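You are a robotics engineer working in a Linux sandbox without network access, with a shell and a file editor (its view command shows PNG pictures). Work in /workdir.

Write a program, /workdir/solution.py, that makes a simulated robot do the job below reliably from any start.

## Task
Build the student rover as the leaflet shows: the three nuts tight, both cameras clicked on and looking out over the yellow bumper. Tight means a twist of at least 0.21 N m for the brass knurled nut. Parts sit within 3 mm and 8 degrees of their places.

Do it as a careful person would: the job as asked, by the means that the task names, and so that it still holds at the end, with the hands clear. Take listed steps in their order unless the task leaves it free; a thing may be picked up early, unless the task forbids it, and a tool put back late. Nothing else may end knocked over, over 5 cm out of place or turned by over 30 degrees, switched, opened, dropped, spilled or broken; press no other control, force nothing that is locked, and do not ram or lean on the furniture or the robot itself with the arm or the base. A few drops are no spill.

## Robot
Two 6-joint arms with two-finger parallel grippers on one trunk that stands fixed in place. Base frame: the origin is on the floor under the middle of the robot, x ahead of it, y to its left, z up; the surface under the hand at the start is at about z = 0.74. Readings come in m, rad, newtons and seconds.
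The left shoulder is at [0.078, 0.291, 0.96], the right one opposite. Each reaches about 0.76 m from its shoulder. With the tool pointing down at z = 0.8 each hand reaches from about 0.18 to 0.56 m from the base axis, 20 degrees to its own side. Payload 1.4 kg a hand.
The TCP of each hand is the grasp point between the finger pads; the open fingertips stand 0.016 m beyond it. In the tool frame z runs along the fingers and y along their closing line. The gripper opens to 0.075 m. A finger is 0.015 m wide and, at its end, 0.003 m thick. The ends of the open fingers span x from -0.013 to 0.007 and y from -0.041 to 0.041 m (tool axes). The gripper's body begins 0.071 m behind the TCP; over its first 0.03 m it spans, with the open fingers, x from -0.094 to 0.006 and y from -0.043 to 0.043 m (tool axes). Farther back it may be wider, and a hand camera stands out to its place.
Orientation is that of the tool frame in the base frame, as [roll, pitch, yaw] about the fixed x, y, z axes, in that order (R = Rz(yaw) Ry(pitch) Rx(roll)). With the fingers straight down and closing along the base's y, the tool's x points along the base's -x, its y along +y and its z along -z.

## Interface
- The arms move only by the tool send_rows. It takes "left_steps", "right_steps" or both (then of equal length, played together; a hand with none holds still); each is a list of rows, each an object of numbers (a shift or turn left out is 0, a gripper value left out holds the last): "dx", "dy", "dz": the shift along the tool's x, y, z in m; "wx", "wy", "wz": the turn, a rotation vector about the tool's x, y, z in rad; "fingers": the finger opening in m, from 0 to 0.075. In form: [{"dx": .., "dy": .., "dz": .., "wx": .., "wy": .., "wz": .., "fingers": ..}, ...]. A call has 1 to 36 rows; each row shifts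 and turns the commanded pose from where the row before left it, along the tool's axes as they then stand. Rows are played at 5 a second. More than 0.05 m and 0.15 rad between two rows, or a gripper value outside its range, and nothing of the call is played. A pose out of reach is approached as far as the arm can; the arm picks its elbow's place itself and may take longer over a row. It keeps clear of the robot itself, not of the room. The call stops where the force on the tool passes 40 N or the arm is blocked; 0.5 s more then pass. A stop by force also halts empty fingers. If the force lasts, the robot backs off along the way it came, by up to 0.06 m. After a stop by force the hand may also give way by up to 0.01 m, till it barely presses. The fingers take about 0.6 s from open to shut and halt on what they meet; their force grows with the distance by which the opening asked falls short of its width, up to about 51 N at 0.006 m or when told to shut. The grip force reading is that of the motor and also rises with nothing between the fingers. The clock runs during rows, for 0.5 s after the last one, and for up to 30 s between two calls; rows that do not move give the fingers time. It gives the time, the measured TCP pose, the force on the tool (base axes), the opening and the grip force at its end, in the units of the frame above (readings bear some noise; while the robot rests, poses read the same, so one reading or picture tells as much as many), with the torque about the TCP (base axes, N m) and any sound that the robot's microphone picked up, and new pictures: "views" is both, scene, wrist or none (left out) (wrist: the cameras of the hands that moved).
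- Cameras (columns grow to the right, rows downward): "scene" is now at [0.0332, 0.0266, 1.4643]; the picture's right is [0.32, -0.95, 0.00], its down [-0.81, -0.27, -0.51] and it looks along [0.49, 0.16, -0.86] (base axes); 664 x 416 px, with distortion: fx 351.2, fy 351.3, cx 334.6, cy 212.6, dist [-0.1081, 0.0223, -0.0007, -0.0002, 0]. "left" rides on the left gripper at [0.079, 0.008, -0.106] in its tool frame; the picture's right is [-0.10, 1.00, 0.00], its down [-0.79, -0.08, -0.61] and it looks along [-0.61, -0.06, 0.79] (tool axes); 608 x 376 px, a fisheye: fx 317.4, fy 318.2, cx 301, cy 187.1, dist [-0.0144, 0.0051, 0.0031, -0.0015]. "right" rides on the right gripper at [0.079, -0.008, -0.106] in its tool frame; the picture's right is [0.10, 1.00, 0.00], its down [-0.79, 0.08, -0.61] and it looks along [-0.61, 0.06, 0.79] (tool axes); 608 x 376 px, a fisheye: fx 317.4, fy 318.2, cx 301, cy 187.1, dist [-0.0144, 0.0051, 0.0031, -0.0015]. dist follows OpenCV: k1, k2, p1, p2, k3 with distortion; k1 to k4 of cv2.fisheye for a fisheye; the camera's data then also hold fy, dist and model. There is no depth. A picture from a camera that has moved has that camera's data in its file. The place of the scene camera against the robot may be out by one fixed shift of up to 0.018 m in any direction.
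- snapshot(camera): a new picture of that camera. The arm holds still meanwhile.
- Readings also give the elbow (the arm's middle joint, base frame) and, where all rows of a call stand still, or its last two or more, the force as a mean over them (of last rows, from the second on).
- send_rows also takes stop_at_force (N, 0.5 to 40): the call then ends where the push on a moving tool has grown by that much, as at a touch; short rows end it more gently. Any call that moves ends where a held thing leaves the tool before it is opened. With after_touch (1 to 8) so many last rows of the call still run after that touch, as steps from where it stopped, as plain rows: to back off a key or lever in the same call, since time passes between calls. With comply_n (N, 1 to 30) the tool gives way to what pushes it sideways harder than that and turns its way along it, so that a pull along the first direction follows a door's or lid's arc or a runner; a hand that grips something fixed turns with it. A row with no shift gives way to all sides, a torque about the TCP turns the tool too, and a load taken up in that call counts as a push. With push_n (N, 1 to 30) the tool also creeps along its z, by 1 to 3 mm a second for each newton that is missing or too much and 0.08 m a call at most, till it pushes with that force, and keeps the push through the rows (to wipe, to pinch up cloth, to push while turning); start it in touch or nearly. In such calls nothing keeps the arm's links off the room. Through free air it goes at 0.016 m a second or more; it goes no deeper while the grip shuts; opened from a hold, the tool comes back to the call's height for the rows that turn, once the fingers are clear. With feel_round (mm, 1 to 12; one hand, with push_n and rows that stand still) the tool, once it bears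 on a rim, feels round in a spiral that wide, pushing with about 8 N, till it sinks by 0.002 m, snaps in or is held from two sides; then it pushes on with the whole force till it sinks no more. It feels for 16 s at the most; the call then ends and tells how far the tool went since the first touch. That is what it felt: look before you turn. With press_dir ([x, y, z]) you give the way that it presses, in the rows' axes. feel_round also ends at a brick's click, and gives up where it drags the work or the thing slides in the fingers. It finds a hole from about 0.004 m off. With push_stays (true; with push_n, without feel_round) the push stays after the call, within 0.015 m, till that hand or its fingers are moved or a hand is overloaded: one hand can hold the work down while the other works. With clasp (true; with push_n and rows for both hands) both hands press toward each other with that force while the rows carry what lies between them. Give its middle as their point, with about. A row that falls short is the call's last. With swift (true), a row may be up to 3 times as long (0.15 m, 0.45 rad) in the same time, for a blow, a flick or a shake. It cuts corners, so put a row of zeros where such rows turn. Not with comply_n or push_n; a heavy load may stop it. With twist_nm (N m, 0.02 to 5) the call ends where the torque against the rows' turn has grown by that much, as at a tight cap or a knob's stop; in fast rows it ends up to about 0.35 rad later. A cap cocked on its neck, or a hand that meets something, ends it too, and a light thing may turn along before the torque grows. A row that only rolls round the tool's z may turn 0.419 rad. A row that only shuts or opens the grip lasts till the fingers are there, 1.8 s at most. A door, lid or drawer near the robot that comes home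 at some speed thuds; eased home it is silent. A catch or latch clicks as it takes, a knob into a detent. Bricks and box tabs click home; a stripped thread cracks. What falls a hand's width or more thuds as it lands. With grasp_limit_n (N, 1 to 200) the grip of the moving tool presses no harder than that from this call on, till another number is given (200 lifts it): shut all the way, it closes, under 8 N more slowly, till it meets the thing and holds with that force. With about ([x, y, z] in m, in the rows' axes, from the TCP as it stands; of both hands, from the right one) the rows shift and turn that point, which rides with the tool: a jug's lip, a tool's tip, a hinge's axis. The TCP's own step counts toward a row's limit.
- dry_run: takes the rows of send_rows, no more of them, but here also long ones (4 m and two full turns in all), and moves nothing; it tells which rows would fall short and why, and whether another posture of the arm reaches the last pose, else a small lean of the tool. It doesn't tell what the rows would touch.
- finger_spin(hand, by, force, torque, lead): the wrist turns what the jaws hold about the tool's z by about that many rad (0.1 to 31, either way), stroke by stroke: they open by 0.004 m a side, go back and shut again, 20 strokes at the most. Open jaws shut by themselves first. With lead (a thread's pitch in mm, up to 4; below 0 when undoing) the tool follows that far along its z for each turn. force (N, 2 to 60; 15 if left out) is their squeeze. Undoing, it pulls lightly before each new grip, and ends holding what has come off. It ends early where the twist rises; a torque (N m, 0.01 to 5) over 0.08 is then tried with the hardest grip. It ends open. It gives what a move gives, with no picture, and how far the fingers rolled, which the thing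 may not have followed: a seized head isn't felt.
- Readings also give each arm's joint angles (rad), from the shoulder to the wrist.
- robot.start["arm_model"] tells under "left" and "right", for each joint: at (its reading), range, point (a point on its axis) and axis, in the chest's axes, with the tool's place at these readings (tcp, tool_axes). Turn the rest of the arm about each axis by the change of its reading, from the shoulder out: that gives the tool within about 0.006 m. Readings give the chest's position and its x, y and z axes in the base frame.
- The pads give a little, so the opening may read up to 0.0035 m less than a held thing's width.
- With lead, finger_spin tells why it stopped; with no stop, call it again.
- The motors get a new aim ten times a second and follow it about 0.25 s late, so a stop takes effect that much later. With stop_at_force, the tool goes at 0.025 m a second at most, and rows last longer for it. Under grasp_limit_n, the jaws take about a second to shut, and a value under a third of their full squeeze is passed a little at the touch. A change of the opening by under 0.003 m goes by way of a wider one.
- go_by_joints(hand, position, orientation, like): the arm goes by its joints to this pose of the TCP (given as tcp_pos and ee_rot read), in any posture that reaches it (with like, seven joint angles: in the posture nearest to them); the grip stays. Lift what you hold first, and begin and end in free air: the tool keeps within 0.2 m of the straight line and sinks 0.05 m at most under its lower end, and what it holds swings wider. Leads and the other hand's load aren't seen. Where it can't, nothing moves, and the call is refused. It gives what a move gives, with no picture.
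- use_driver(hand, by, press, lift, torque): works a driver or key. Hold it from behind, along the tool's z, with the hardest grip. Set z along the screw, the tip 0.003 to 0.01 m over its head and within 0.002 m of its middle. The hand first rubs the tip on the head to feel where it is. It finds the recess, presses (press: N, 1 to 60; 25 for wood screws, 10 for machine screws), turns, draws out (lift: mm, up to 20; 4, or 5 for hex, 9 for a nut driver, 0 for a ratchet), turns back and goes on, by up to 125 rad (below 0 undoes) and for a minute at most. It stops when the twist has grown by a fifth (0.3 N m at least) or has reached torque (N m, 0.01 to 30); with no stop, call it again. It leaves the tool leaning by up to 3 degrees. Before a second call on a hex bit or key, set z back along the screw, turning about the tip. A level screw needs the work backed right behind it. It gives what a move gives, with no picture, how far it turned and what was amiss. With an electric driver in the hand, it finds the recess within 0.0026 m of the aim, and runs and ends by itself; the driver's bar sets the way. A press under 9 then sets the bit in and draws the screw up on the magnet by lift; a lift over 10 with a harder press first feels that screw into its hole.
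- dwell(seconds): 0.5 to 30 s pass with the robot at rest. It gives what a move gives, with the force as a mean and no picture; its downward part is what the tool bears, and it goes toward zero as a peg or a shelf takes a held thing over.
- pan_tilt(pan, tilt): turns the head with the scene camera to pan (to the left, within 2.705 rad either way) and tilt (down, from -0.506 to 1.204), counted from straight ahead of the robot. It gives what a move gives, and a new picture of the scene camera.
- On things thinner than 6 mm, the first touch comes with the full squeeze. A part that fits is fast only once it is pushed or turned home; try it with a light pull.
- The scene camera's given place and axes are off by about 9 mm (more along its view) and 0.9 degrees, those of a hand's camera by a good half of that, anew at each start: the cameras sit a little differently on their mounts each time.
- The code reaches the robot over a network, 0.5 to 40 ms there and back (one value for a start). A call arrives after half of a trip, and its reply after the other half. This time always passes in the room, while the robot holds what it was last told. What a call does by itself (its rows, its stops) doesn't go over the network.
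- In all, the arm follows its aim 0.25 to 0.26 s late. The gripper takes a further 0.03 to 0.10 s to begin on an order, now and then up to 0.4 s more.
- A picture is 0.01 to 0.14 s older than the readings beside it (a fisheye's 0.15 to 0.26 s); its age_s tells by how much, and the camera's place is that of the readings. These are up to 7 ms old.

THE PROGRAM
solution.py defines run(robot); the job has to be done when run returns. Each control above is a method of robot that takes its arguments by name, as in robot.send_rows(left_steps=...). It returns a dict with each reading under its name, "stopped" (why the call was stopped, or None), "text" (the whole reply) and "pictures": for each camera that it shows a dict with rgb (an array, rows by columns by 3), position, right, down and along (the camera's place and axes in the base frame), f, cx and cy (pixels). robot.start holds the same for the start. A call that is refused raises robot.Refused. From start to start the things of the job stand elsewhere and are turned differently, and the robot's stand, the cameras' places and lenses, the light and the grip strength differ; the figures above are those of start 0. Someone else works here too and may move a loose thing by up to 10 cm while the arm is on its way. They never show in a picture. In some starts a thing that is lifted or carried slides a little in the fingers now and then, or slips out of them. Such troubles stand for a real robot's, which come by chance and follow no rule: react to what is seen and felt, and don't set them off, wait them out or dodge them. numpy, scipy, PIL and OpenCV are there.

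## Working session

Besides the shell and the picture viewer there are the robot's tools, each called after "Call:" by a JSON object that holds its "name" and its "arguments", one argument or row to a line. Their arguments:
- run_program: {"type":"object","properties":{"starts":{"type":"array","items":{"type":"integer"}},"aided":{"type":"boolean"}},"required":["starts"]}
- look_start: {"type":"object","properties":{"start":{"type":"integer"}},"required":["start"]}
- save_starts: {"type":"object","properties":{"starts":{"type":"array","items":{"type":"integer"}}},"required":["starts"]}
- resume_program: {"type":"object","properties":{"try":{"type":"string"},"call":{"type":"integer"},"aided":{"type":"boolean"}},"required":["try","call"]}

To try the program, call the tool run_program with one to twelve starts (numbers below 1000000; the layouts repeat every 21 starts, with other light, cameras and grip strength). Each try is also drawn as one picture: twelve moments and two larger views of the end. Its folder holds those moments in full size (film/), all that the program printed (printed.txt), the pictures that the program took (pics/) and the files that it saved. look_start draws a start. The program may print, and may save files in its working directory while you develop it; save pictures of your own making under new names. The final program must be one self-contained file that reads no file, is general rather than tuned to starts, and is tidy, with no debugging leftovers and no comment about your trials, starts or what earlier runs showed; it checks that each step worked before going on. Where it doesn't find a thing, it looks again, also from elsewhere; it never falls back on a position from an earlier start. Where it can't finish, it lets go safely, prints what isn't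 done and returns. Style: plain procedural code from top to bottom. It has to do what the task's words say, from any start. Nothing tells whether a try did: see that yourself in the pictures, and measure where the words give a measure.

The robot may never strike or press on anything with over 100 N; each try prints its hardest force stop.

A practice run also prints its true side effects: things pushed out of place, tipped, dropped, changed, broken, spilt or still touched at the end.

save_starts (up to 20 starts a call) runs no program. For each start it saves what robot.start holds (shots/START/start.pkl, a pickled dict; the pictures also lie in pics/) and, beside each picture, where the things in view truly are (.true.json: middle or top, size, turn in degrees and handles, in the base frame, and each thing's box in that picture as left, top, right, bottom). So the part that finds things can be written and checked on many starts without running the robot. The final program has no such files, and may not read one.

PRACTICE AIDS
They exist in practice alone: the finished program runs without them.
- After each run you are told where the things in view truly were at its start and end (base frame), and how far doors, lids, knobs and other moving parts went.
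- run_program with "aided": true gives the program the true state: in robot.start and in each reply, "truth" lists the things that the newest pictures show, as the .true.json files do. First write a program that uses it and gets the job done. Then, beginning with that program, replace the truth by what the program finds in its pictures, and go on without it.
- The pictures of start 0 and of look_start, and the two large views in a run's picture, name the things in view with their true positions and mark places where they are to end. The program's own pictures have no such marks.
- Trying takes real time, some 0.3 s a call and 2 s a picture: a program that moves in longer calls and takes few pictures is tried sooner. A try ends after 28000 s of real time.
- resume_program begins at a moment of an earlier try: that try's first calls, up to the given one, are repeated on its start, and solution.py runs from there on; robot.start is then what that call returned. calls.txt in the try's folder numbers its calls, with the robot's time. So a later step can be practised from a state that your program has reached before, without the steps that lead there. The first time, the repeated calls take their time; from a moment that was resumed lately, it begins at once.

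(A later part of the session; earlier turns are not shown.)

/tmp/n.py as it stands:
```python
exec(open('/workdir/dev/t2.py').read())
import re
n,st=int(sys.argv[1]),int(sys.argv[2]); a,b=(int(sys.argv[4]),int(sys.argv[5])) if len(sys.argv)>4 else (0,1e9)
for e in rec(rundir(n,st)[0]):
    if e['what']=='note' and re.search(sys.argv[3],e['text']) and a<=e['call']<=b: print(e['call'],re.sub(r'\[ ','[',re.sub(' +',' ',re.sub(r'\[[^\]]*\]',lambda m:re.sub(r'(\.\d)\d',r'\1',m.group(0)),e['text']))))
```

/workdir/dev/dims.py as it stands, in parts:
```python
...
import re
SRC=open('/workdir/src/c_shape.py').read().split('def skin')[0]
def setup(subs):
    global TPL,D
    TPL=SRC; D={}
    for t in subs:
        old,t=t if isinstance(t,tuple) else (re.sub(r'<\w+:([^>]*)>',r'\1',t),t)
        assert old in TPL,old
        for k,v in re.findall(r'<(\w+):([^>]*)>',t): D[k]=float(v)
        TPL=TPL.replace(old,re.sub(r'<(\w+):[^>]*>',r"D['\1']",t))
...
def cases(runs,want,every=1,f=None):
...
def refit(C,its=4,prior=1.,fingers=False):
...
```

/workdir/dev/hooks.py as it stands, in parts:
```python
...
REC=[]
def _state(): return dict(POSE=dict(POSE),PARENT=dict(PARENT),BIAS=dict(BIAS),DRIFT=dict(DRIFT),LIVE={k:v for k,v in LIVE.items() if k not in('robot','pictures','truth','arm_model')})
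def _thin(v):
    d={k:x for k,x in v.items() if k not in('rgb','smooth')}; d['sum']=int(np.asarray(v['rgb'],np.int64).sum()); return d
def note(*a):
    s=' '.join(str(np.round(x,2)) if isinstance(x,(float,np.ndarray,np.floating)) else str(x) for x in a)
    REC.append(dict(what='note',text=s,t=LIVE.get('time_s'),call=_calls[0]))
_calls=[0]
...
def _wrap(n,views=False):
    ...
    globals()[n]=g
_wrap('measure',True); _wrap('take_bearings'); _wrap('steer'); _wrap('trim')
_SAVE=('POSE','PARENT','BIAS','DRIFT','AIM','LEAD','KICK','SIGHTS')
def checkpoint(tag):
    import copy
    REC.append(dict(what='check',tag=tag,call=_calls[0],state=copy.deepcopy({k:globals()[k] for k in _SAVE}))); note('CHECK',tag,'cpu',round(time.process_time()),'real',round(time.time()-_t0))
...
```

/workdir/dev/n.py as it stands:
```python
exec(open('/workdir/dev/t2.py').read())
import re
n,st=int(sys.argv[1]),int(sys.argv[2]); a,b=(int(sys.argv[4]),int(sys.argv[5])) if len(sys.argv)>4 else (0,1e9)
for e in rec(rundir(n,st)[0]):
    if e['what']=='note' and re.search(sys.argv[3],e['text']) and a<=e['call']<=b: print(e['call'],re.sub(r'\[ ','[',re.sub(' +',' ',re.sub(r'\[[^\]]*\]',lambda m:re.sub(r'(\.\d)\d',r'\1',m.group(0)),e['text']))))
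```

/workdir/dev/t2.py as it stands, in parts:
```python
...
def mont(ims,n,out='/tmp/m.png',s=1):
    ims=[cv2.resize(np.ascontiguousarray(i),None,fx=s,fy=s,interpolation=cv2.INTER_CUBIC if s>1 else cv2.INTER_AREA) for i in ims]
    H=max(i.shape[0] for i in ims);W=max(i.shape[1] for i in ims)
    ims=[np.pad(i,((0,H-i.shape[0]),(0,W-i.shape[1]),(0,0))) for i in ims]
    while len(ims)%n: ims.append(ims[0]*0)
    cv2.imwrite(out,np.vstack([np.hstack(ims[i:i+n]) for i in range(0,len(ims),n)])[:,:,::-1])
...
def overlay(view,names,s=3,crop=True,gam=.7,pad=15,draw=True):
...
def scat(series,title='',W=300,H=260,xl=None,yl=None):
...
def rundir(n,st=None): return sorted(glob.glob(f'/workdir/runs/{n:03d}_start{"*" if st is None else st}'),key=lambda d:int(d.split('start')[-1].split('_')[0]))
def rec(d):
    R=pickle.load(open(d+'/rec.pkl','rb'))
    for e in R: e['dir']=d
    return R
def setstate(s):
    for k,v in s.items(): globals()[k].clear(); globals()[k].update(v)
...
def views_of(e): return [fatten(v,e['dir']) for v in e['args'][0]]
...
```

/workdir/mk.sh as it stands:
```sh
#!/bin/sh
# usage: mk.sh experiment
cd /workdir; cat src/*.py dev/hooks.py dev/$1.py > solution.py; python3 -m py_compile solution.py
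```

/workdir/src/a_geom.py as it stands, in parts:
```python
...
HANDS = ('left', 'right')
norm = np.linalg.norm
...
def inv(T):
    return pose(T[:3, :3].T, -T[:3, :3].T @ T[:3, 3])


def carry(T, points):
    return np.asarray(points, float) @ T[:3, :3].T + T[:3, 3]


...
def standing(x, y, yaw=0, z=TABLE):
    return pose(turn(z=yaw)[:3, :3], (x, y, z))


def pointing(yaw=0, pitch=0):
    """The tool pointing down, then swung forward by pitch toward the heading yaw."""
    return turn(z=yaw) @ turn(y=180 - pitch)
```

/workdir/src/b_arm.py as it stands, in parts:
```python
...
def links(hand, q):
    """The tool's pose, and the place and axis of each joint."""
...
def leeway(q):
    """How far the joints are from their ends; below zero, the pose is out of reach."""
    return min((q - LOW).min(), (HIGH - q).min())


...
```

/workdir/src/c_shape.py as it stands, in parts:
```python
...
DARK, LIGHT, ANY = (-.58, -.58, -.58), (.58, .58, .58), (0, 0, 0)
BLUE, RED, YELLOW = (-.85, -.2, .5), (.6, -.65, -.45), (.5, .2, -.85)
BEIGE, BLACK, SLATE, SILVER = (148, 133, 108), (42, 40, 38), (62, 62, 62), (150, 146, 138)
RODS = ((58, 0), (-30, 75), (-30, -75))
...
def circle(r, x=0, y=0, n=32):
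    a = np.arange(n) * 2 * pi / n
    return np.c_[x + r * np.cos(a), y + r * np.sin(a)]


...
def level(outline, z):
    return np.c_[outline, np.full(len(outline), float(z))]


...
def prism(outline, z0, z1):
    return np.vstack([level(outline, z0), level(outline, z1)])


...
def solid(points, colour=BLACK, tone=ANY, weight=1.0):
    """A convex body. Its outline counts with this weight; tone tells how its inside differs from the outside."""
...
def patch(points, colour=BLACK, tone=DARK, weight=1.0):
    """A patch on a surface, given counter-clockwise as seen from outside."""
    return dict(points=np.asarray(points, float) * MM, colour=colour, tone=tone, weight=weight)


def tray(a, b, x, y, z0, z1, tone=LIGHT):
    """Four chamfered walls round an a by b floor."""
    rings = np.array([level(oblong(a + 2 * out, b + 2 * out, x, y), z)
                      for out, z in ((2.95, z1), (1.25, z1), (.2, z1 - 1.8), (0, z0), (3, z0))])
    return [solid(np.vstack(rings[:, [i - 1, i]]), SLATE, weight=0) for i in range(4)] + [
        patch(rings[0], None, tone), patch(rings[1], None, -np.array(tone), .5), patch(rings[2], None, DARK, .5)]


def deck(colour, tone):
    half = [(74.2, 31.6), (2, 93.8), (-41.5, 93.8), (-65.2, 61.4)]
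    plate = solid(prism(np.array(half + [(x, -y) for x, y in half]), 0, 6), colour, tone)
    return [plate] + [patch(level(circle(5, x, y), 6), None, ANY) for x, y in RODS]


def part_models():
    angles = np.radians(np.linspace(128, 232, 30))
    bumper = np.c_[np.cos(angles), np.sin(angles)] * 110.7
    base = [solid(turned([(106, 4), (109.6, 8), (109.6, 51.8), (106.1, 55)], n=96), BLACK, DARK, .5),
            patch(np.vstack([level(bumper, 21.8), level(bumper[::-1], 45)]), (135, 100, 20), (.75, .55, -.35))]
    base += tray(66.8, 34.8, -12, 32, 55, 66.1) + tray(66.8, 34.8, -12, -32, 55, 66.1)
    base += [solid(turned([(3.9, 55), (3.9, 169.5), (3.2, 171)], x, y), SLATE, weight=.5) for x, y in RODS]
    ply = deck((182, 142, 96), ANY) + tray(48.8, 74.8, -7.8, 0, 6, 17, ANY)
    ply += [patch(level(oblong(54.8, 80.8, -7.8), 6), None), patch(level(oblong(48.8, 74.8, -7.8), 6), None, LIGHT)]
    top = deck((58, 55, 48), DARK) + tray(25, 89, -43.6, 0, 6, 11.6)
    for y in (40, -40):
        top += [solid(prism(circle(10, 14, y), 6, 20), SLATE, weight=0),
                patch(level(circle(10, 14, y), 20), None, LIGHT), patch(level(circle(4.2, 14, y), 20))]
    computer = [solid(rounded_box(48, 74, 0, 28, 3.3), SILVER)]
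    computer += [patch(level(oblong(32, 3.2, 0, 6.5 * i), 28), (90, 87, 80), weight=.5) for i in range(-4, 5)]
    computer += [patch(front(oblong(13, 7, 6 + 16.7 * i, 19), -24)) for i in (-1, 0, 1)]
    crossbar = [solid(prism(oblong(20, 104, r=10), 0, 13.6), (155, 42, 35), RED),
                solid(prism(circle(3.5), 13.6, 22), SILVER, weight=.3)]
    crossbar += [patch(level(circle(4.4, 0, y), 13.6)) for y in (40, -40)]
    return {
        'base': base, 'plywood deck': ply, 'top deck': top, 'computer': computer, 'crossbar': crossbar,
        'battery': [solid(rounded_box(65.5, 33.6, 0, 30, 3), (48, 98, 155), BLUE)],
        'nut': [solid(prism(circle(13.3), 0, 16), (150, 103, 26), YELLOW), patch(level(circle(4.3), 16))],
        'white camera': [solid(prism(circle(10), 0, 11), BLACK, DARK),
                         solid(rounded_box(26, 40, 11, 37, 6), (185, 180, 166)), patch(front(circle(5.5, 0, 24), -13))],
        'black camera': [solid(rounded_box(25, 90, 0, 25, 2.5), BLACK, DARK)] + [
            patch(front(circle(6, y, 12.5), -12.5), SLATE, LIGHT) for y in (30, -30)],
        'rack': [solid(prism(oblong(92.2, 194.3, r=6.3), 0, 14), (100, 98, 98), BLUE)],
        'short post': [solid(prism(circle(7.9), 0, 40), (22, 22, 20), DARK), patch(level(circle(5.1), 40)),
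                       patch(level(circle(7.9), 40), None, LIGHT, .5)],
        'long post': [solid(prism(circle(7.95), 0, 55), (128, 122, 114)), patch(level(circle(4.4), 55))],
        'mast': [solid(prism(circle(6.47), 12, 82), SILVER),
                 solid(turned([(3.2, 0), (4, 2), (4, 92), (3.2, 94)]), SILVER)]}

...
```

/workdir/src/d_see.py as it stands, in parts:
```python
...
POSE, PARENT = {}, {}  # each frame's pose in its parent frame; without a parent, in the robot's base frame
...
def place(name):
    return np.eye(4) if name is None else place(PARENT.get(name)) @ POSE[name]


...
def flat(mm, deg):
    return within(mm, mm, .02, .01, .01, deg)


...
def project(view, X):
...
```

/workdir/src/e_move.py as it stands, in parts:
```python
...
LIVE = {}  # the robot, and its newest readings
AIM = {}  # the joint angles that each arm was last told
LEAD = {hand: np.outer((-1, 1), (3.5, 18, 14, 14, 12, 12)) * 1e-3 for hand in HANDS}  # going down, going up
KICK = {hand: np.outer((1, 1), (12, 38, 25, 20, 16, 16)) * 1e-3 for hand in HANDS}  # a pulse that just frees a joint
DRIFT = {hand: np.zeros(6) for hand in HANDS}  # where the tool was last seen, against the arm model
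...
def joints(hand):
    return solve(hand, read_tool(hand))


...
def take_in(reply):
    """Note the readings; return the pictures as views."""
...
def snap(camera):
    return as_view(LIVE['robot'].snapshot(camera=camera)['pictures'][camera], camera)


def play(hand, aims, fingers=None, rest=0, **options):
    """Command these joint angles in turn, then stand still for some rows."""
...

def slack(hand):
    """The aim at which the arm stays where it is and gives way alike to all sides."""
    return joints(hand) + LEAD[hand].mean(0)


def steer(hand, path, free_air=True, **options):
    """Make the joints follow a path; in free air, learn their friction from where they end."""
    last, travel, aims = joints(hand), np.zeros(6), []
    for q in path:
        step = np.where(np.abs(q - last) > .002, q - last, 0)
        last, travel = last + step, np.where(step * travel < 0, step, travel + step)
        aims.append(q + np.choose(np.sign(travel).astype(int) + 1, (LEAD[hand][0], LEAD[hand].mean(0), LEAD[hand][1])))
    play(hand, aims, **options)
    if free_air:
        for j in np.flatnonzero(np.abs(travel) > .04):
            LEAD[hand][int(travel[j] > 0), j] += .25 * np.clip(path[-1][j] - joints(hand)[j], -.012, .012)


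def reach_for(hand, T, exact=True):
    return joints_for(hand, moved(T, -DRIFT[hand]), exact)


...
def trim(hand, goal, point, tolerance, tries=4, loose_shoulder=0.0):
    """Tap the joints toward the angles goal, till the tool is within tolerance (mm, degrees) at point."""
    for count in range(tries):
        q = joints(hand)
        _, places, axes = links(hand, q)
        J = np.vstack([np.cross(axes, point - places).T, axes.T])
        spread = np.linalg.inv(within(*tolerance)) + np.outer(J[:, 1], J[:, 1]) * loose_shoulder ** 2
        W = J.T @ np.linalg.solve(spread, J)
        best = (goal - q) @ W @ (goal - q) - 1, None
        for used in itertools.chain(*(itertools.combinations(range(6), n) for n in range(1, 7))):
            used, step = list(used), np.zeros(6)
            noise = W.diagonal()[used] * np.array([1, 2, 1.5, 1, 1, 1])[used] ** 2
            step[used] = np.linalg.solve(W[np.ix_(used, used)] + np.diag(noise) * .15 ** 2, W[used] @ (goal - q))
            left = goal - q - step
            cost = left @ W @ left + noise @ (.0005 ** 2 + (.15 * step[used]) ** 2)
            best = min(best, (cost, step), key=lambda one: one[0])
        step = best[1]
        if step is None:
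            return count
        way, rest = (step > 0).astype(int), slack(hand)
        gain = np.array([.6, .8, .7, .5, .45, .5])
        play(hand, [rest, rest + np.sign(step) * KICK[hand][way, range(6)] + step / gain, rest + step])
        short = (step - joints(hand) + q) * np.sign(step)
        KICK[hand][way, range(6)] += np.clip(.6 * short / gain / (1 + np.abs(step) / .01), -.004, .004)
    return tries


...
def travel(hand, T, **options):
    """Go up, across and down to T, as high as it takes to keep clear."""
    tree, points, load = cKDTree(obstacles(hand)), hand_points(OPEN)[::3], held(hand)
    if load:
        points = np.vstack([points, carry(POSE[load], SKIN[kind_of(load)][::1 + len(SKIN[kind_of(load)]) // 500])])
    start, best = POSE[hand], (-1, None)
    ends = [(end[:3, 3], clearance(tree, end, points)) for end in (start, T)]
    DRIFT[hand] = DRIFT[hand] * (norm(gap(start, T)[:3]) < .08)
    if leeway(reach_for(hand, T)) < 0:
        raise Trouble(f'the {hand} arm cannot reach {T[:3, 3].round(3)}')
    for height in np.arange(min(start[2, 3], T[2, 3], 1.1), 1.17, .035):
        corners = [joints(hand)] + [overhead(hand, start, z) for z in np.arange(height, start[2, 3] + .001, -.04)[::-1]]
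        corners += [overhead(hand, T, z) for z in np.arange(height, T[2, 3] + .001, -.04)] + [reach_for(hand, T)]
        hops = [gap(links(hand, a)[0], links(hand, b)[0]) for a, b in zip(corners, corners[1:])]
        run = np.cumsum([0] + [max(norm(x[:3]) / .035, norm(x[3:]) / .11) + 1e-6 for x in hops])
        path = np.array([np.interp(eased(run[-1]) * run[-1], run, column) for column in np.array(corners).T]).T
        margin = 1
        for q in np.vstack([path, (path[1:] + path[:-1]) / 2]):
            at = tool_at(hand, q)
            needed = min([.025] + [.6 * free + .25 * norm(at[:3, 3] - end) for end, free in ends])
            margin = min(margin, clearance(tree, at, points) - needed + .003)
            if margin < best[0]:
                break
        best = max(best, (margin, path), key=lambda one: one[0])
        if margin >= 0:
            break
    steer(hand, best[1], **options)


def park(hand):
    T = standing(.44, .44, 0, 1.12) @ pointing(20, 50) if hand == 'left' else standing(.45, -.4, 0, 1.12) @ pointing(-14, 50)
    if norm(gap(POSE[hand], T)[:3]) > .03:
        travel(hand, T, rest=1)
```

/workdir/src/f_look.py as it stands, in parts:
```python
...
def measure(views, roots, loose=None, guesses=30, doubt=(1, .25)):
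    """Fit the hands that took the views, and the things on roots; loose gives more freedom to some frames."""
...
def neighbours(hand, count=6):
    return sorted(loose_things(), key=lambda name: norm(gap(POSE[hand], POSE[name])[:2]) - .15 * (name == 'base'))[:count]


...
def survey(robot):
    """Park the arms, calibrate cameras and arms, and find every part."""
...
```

View /tmp/m.png

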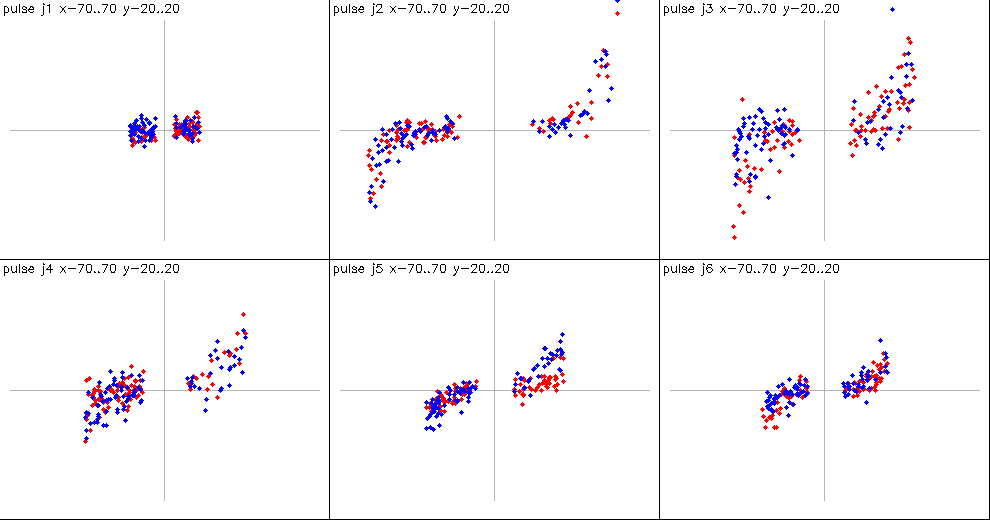

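```bash
cd /workdir && cat > /tmp/a.py <<'E'
exec(open('/workdir/dev/t2.py').read())
S=[[] for j in range(6)]
for d in rundir(11)+rundir(12)[2:]+rundir(13):
    X=[]
    for e in rec(d):
        if e['what']=='call' and 'left_mean force' in e['reply'] and 'left' in e['aim']:
            LIVE.update(e['reply']); q=joints('left'); T,P,A=links('left',q); J=np.vstack([np.cross(A,T[:3,3]-P).T,A.T])
            X.append(((e['aim']['left']-q)*1e3,-J.T@np.r_[LIVE['left_mean force'],LIVE['left_ft_torque']]))
    X=np.array(X)
    for j in range(6): S[j].append((X[:,0,j],X[:,1,j]))
mont([scat(S[j],f'j{j+1}',330,260) for j in range(6)],3)
E
python3 /tmp/a.py; cp /tmp/m.png /tmp/m2.png
python3 - <<'E'
s=open('src/c_shape.py').read()
s=s.replace("""[solid(prism(circle(13.3), 0, 16), (150, 103, 26), YELLOW), patch(level(circle(4.3), 16))],""","""[solid(prism(circle(8), 0, 3), BRASS, weight=0), solid(prism(circle(13.3), 3, 16), BRASS, YELLOW),
                patch(level(circle(13), 16), None, LIGHT, .5), patch(level(circle(4.3), 16))],""")
s=s.replace("BEIGE, BLACK, SLATE, SILVER = (148, 133, 108), (42, 40, 38), (62, 62, 62), (150, 146, 138)","BEIGE, BLACK, SLATE, SILVER, BRASS = (148, 133, 108), (42, 40, 38), (62, 62, 62), (150, 146, 138), (150, 103, 26)")
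open('src/c_shape.py','w').write(s)
E
cat > /tmp/a2.py <<'E'
exec(open('/workdir/dev/dims.py').read())
if sys.argv[1]=='a':
  setup(["circle(<nr:13.3>), <n0:3>, 16","circle(<nt:13>), 16","circle(<nh:4.3>), 16"])
  C=cases(rundir(13),lambda e:e['call']<446 or e['args'][2] and 'nut#0' in e['args'][2],1)
else:
  setup(["tray(<ta:25>, <tb:89>, <tx:-43.6>, 0, 6, <tz:11.6>)","circle(<sr:10>, <sx:14>, y), <sz:20>","circle(<sh:4.2>, <sx:14>, y), <sz:20>","for y in (<sy:40>, -<sy:40>):","[(<d0:74.2>, <d1:31.6>), (<d2:2>, <d3:93.8>), (<d4:-41.5>, <d3:93.8>), (<d5:-65.2>, <d6:61.4>)]","circle(<hole:5>, x, y)"])
  C=cases(rundir(12)[:3],lambda e:'top deck' in e['args'][1] and e['call']>370,1)
print(len(C)); refit(C,5,1.5)
ims=[]
for c in C[::len(C)//4][:4]:
    setstate(c['st']); POSE.update(c['P']); ims.append(overlay(c['V'][0],['top deck','nut#0'],2))
mont(ims,2,'/tmp/m'+sys.argv[1]+'.png')
E
export OMP_NUM_THREADS=1 OPENBLAS_NUM_THREADS=1; (python3 /tmp/a2.py a | tail -2 > /tmp/o3) & python3 /tmp/a2.py b | tail -2; wait; cat /tmp/o3
```

```text
4 0.783 ta=24.84 tb=88.93 tx=-43.78 tz=12.46 sr=9.94 sx=14.20 sz=19.93 sh=4.45 sy=40.09 d0=74.40 d1=31.88 d2=1.87 d3=94.23 d4=-41.51 d5=-65.50 d6=61.67 hole=4.85
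sd ta=0.03 tb=0.07 tx=0.03 tz=0.06 sr=0.03 sx=0.07 sz=0.07 sh=0.03 sy=0.04 d0=0.12 d1=0.09 d2=0.08 d3=0.05 d4=0.07 d5=0.05 d6=0.11 hole=0.03
4 0.678 nr=13.37 n0=4.05 nt=13.11 nh=4.59
sd nr=0.03 n0=0.07 nt=0.04 nh=0.04
```

View /tmp/m2.png

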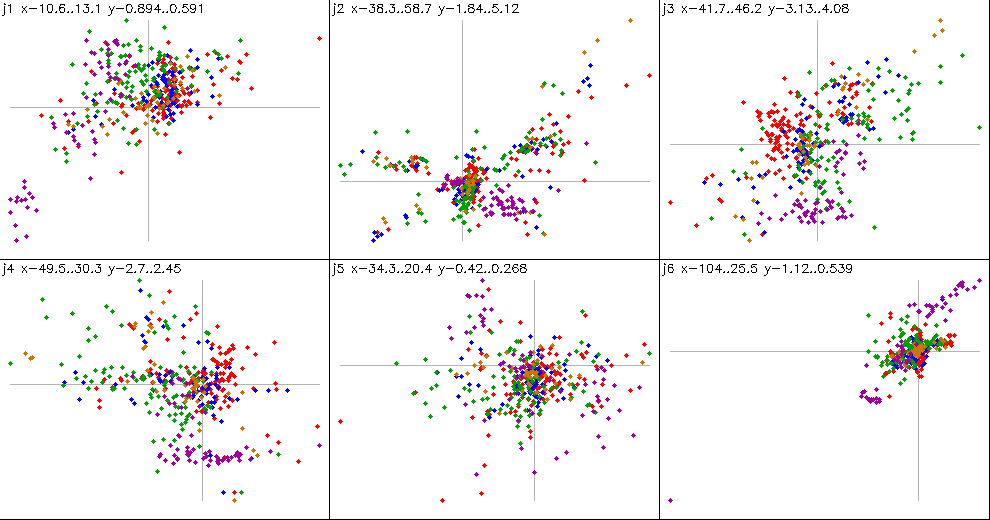

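View /tmp/mb.png

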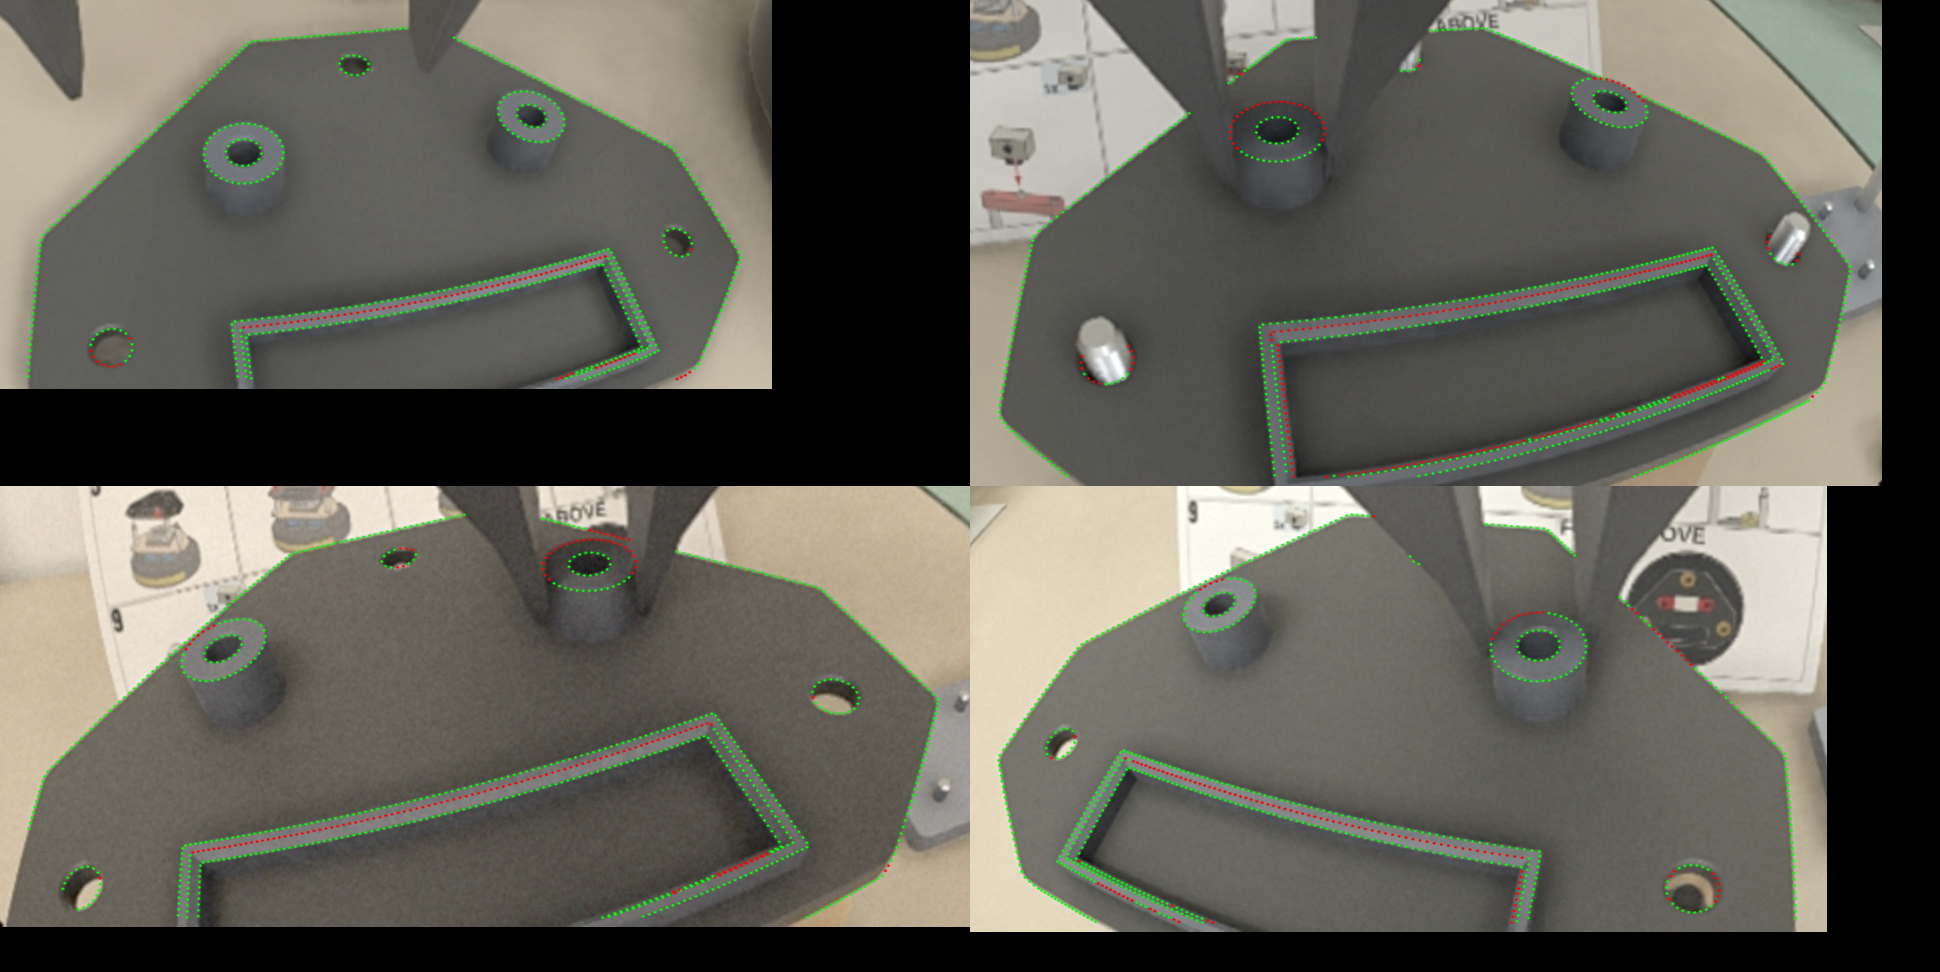

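```bash
cd /workdir && python3 - <<'E'
exec(open('/workdir/dev/t2.py').read())
S={}
for e in rec(rundir(13)[0]):
    for t in e.get('truth') or e.get('reply',{}).get('truth',[]): S[t['name']]=t
for k,t in S.items():
    if 'cam' in k or 'nut' in k: print(t)
s=open('src/c_shape.py').read()
for a,b in (("circle(8), 0, 3)","circle(8), 0, 4)"),("circle(13.3), 3, 16","circle(13.37), 4, 16"),("circle(13), 16","circle(13.1), 16"),("circle(4.3), 16","circle(4.6), 16"),
("tray(25, 89, -43.6, 0, 6, 11.6)","tray(24.8, 88.8, -43.9, 0, 6, 12.4)"),("circle(4.2, 14, y)","circle(4.45, 14, y)"),("circle(5, x, y)","circle(4.9, x, y)"),
("[(74.2, 31.6), (2, 93.8), (-41.5, 93.8), (-65.2, 61.4)]","[(74.3, 31.8), (1.9, 94), (-41.5, 94), (-65.4, 61.6)]")):
    assert a in s,a; s=s.replace(a,b)
open('src/c_shape.py','w').write(s)
ims=[]
for n in ('black camera','white camera','crossbar'):
  L=[]
  for d in rundir(12)+rundir(13):
    for e in rec(d):
        if e['what']=='measure':
            setstate(e['after']); v=e['args'][0][0]; X=(inv(place(v['frame']))@place(n))[:3,3]; uv=project(v,X)
            if X[2]>0 and 60<uv[0]<548 and 50<uv[1]<326: L.append((norm(X),e['call'],e))
  L.sort(key=lambda x:x[0]); 
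  for _,_,e in L[:20:5]:
    setstate(e['after']); ims.append(overlay(views_of(e)[0],[n],2,carry(place(n),(0,0,.012)),pad=75))
mont(ims,4)
E
```

```text
{'name': 'brass knurled nut', 'centre': [0.443, 0.159, 0.912], 'size': [0.028, 0.028, 0.016], 'yaw': -27.0, 'tilt': 0, 'foot_top_z': [0.904, 0.92]}
```

View /tmp/m.png

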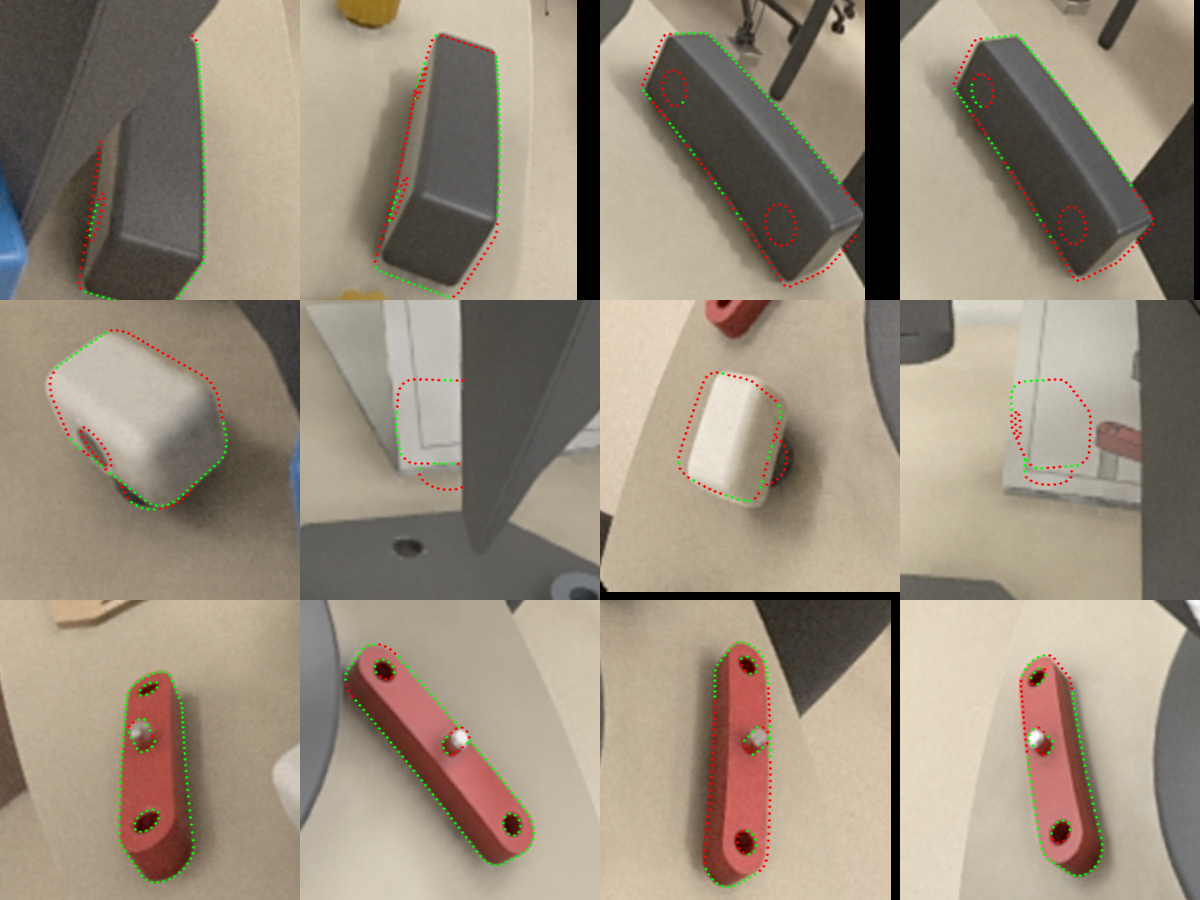

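```bash
cd /workdir && python3 - <<'E'
s=open('dev/hooks.py').read()
s=s.replace("_wrap('measure',True);","""_find=find
def find(view,name,*a,**k):
    e=dict(what='find',args=([_thin(view)],name)+a,kw=k,before=_state(),call=_calls[0]); e['result']=_find(view,name,*a,**k); e['after']=_state(); REC.append(e); return e['result']
_wrap('measure',True);""")
open('dev/hooks.py','w').write(s)
s=open('src/e_move.py').read()
s=s.replace('''def slack(hand):''','''def settle(hand):
    """Tell the arm its aim outright, since many small steps add up to an error."""
    T = links(hand, AIM[hand])[0]
    try:
        take_in(LIVE['robot'].go_by_joints(hand=hand, position=T[:3, 3].tolist(), like=LIVE[hand + '_joint angles'],
                                           orientation=Rotation.from_matrix(T[:3, :3]).as_euler('xyz').tolist()))
    except LIVE['robot'].Refused:
        note('REFUSED')
        play(hand, [], rest=1)


def slack(hand):''')
s=s.replace("""    steer(hand, best[1], **options)
""","""    steer(hand, best[1], rest=1, **options)
    settle(hand)
""").replace("travel(hand, T, rest=1)","travel(hand, T)")
s=s.replace("""KICK = {hand: np.outer((1, 1), (12, 38, 25, 20, 16, 16)) * 1e-3 for hand in HANDS}  # a pulse that just frees a joint""","""USUAL_KICK = np.array([(16, 46, 28, 22, 15, 13), (13, 34, 24, 16, 17, 13)]) * 1e-3  # a pulse that just frees a joint
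KICK = {hand: USUAL_KICK.copy() for hand in HANDS}""")
s=s.replace("""np.clip(.6 * short / gain / (1 + np.abs(step) / .01), -.004, .004)
""","""np.clip(.4 * short / gain / (1 + np.abs(step) / .01), -.004, .002)
        KICK[hand] = KICK[hand].clip(.7 * USUAL_KICK, 1.25 * USUAL_KICK)
""").replace("(3.5, 18, 14, 14, 12, 12)","(3.5, 22, 15, 15, 11, 10)").replace("+= .25 * np.clip","+= .12 * np.clip")
open('src/e_move.py','w').write(s)
import re
for f in ('f_look','h_work'):
    s=open(f'src/{f}.py').read(); s=re.sub(r'(travel\(.*), rest=\d\)',r'\1)',s); open(f'src/{f}.py','w').write(s)
E
cat > dev/x3.py <<'E'
def experiment(robot):
    survey(robot); checkpoint('survey')
    for n in ('black camera','white camera','crossbar'):
        for h,p in ((-75,15),(-25,30),(25,25)):
            T=standing(*POSE[n][:2,3],0,.81)@pointing(h,p)
            if leeway(reach_for('left',T))>.05 and T[0,3]<.45:
                travel('left',T); v=snap('left'); measure([v],neighbours('left'),{n:flat(8,10)})
E
./mk.sh x3
```

```text
(no output)
```

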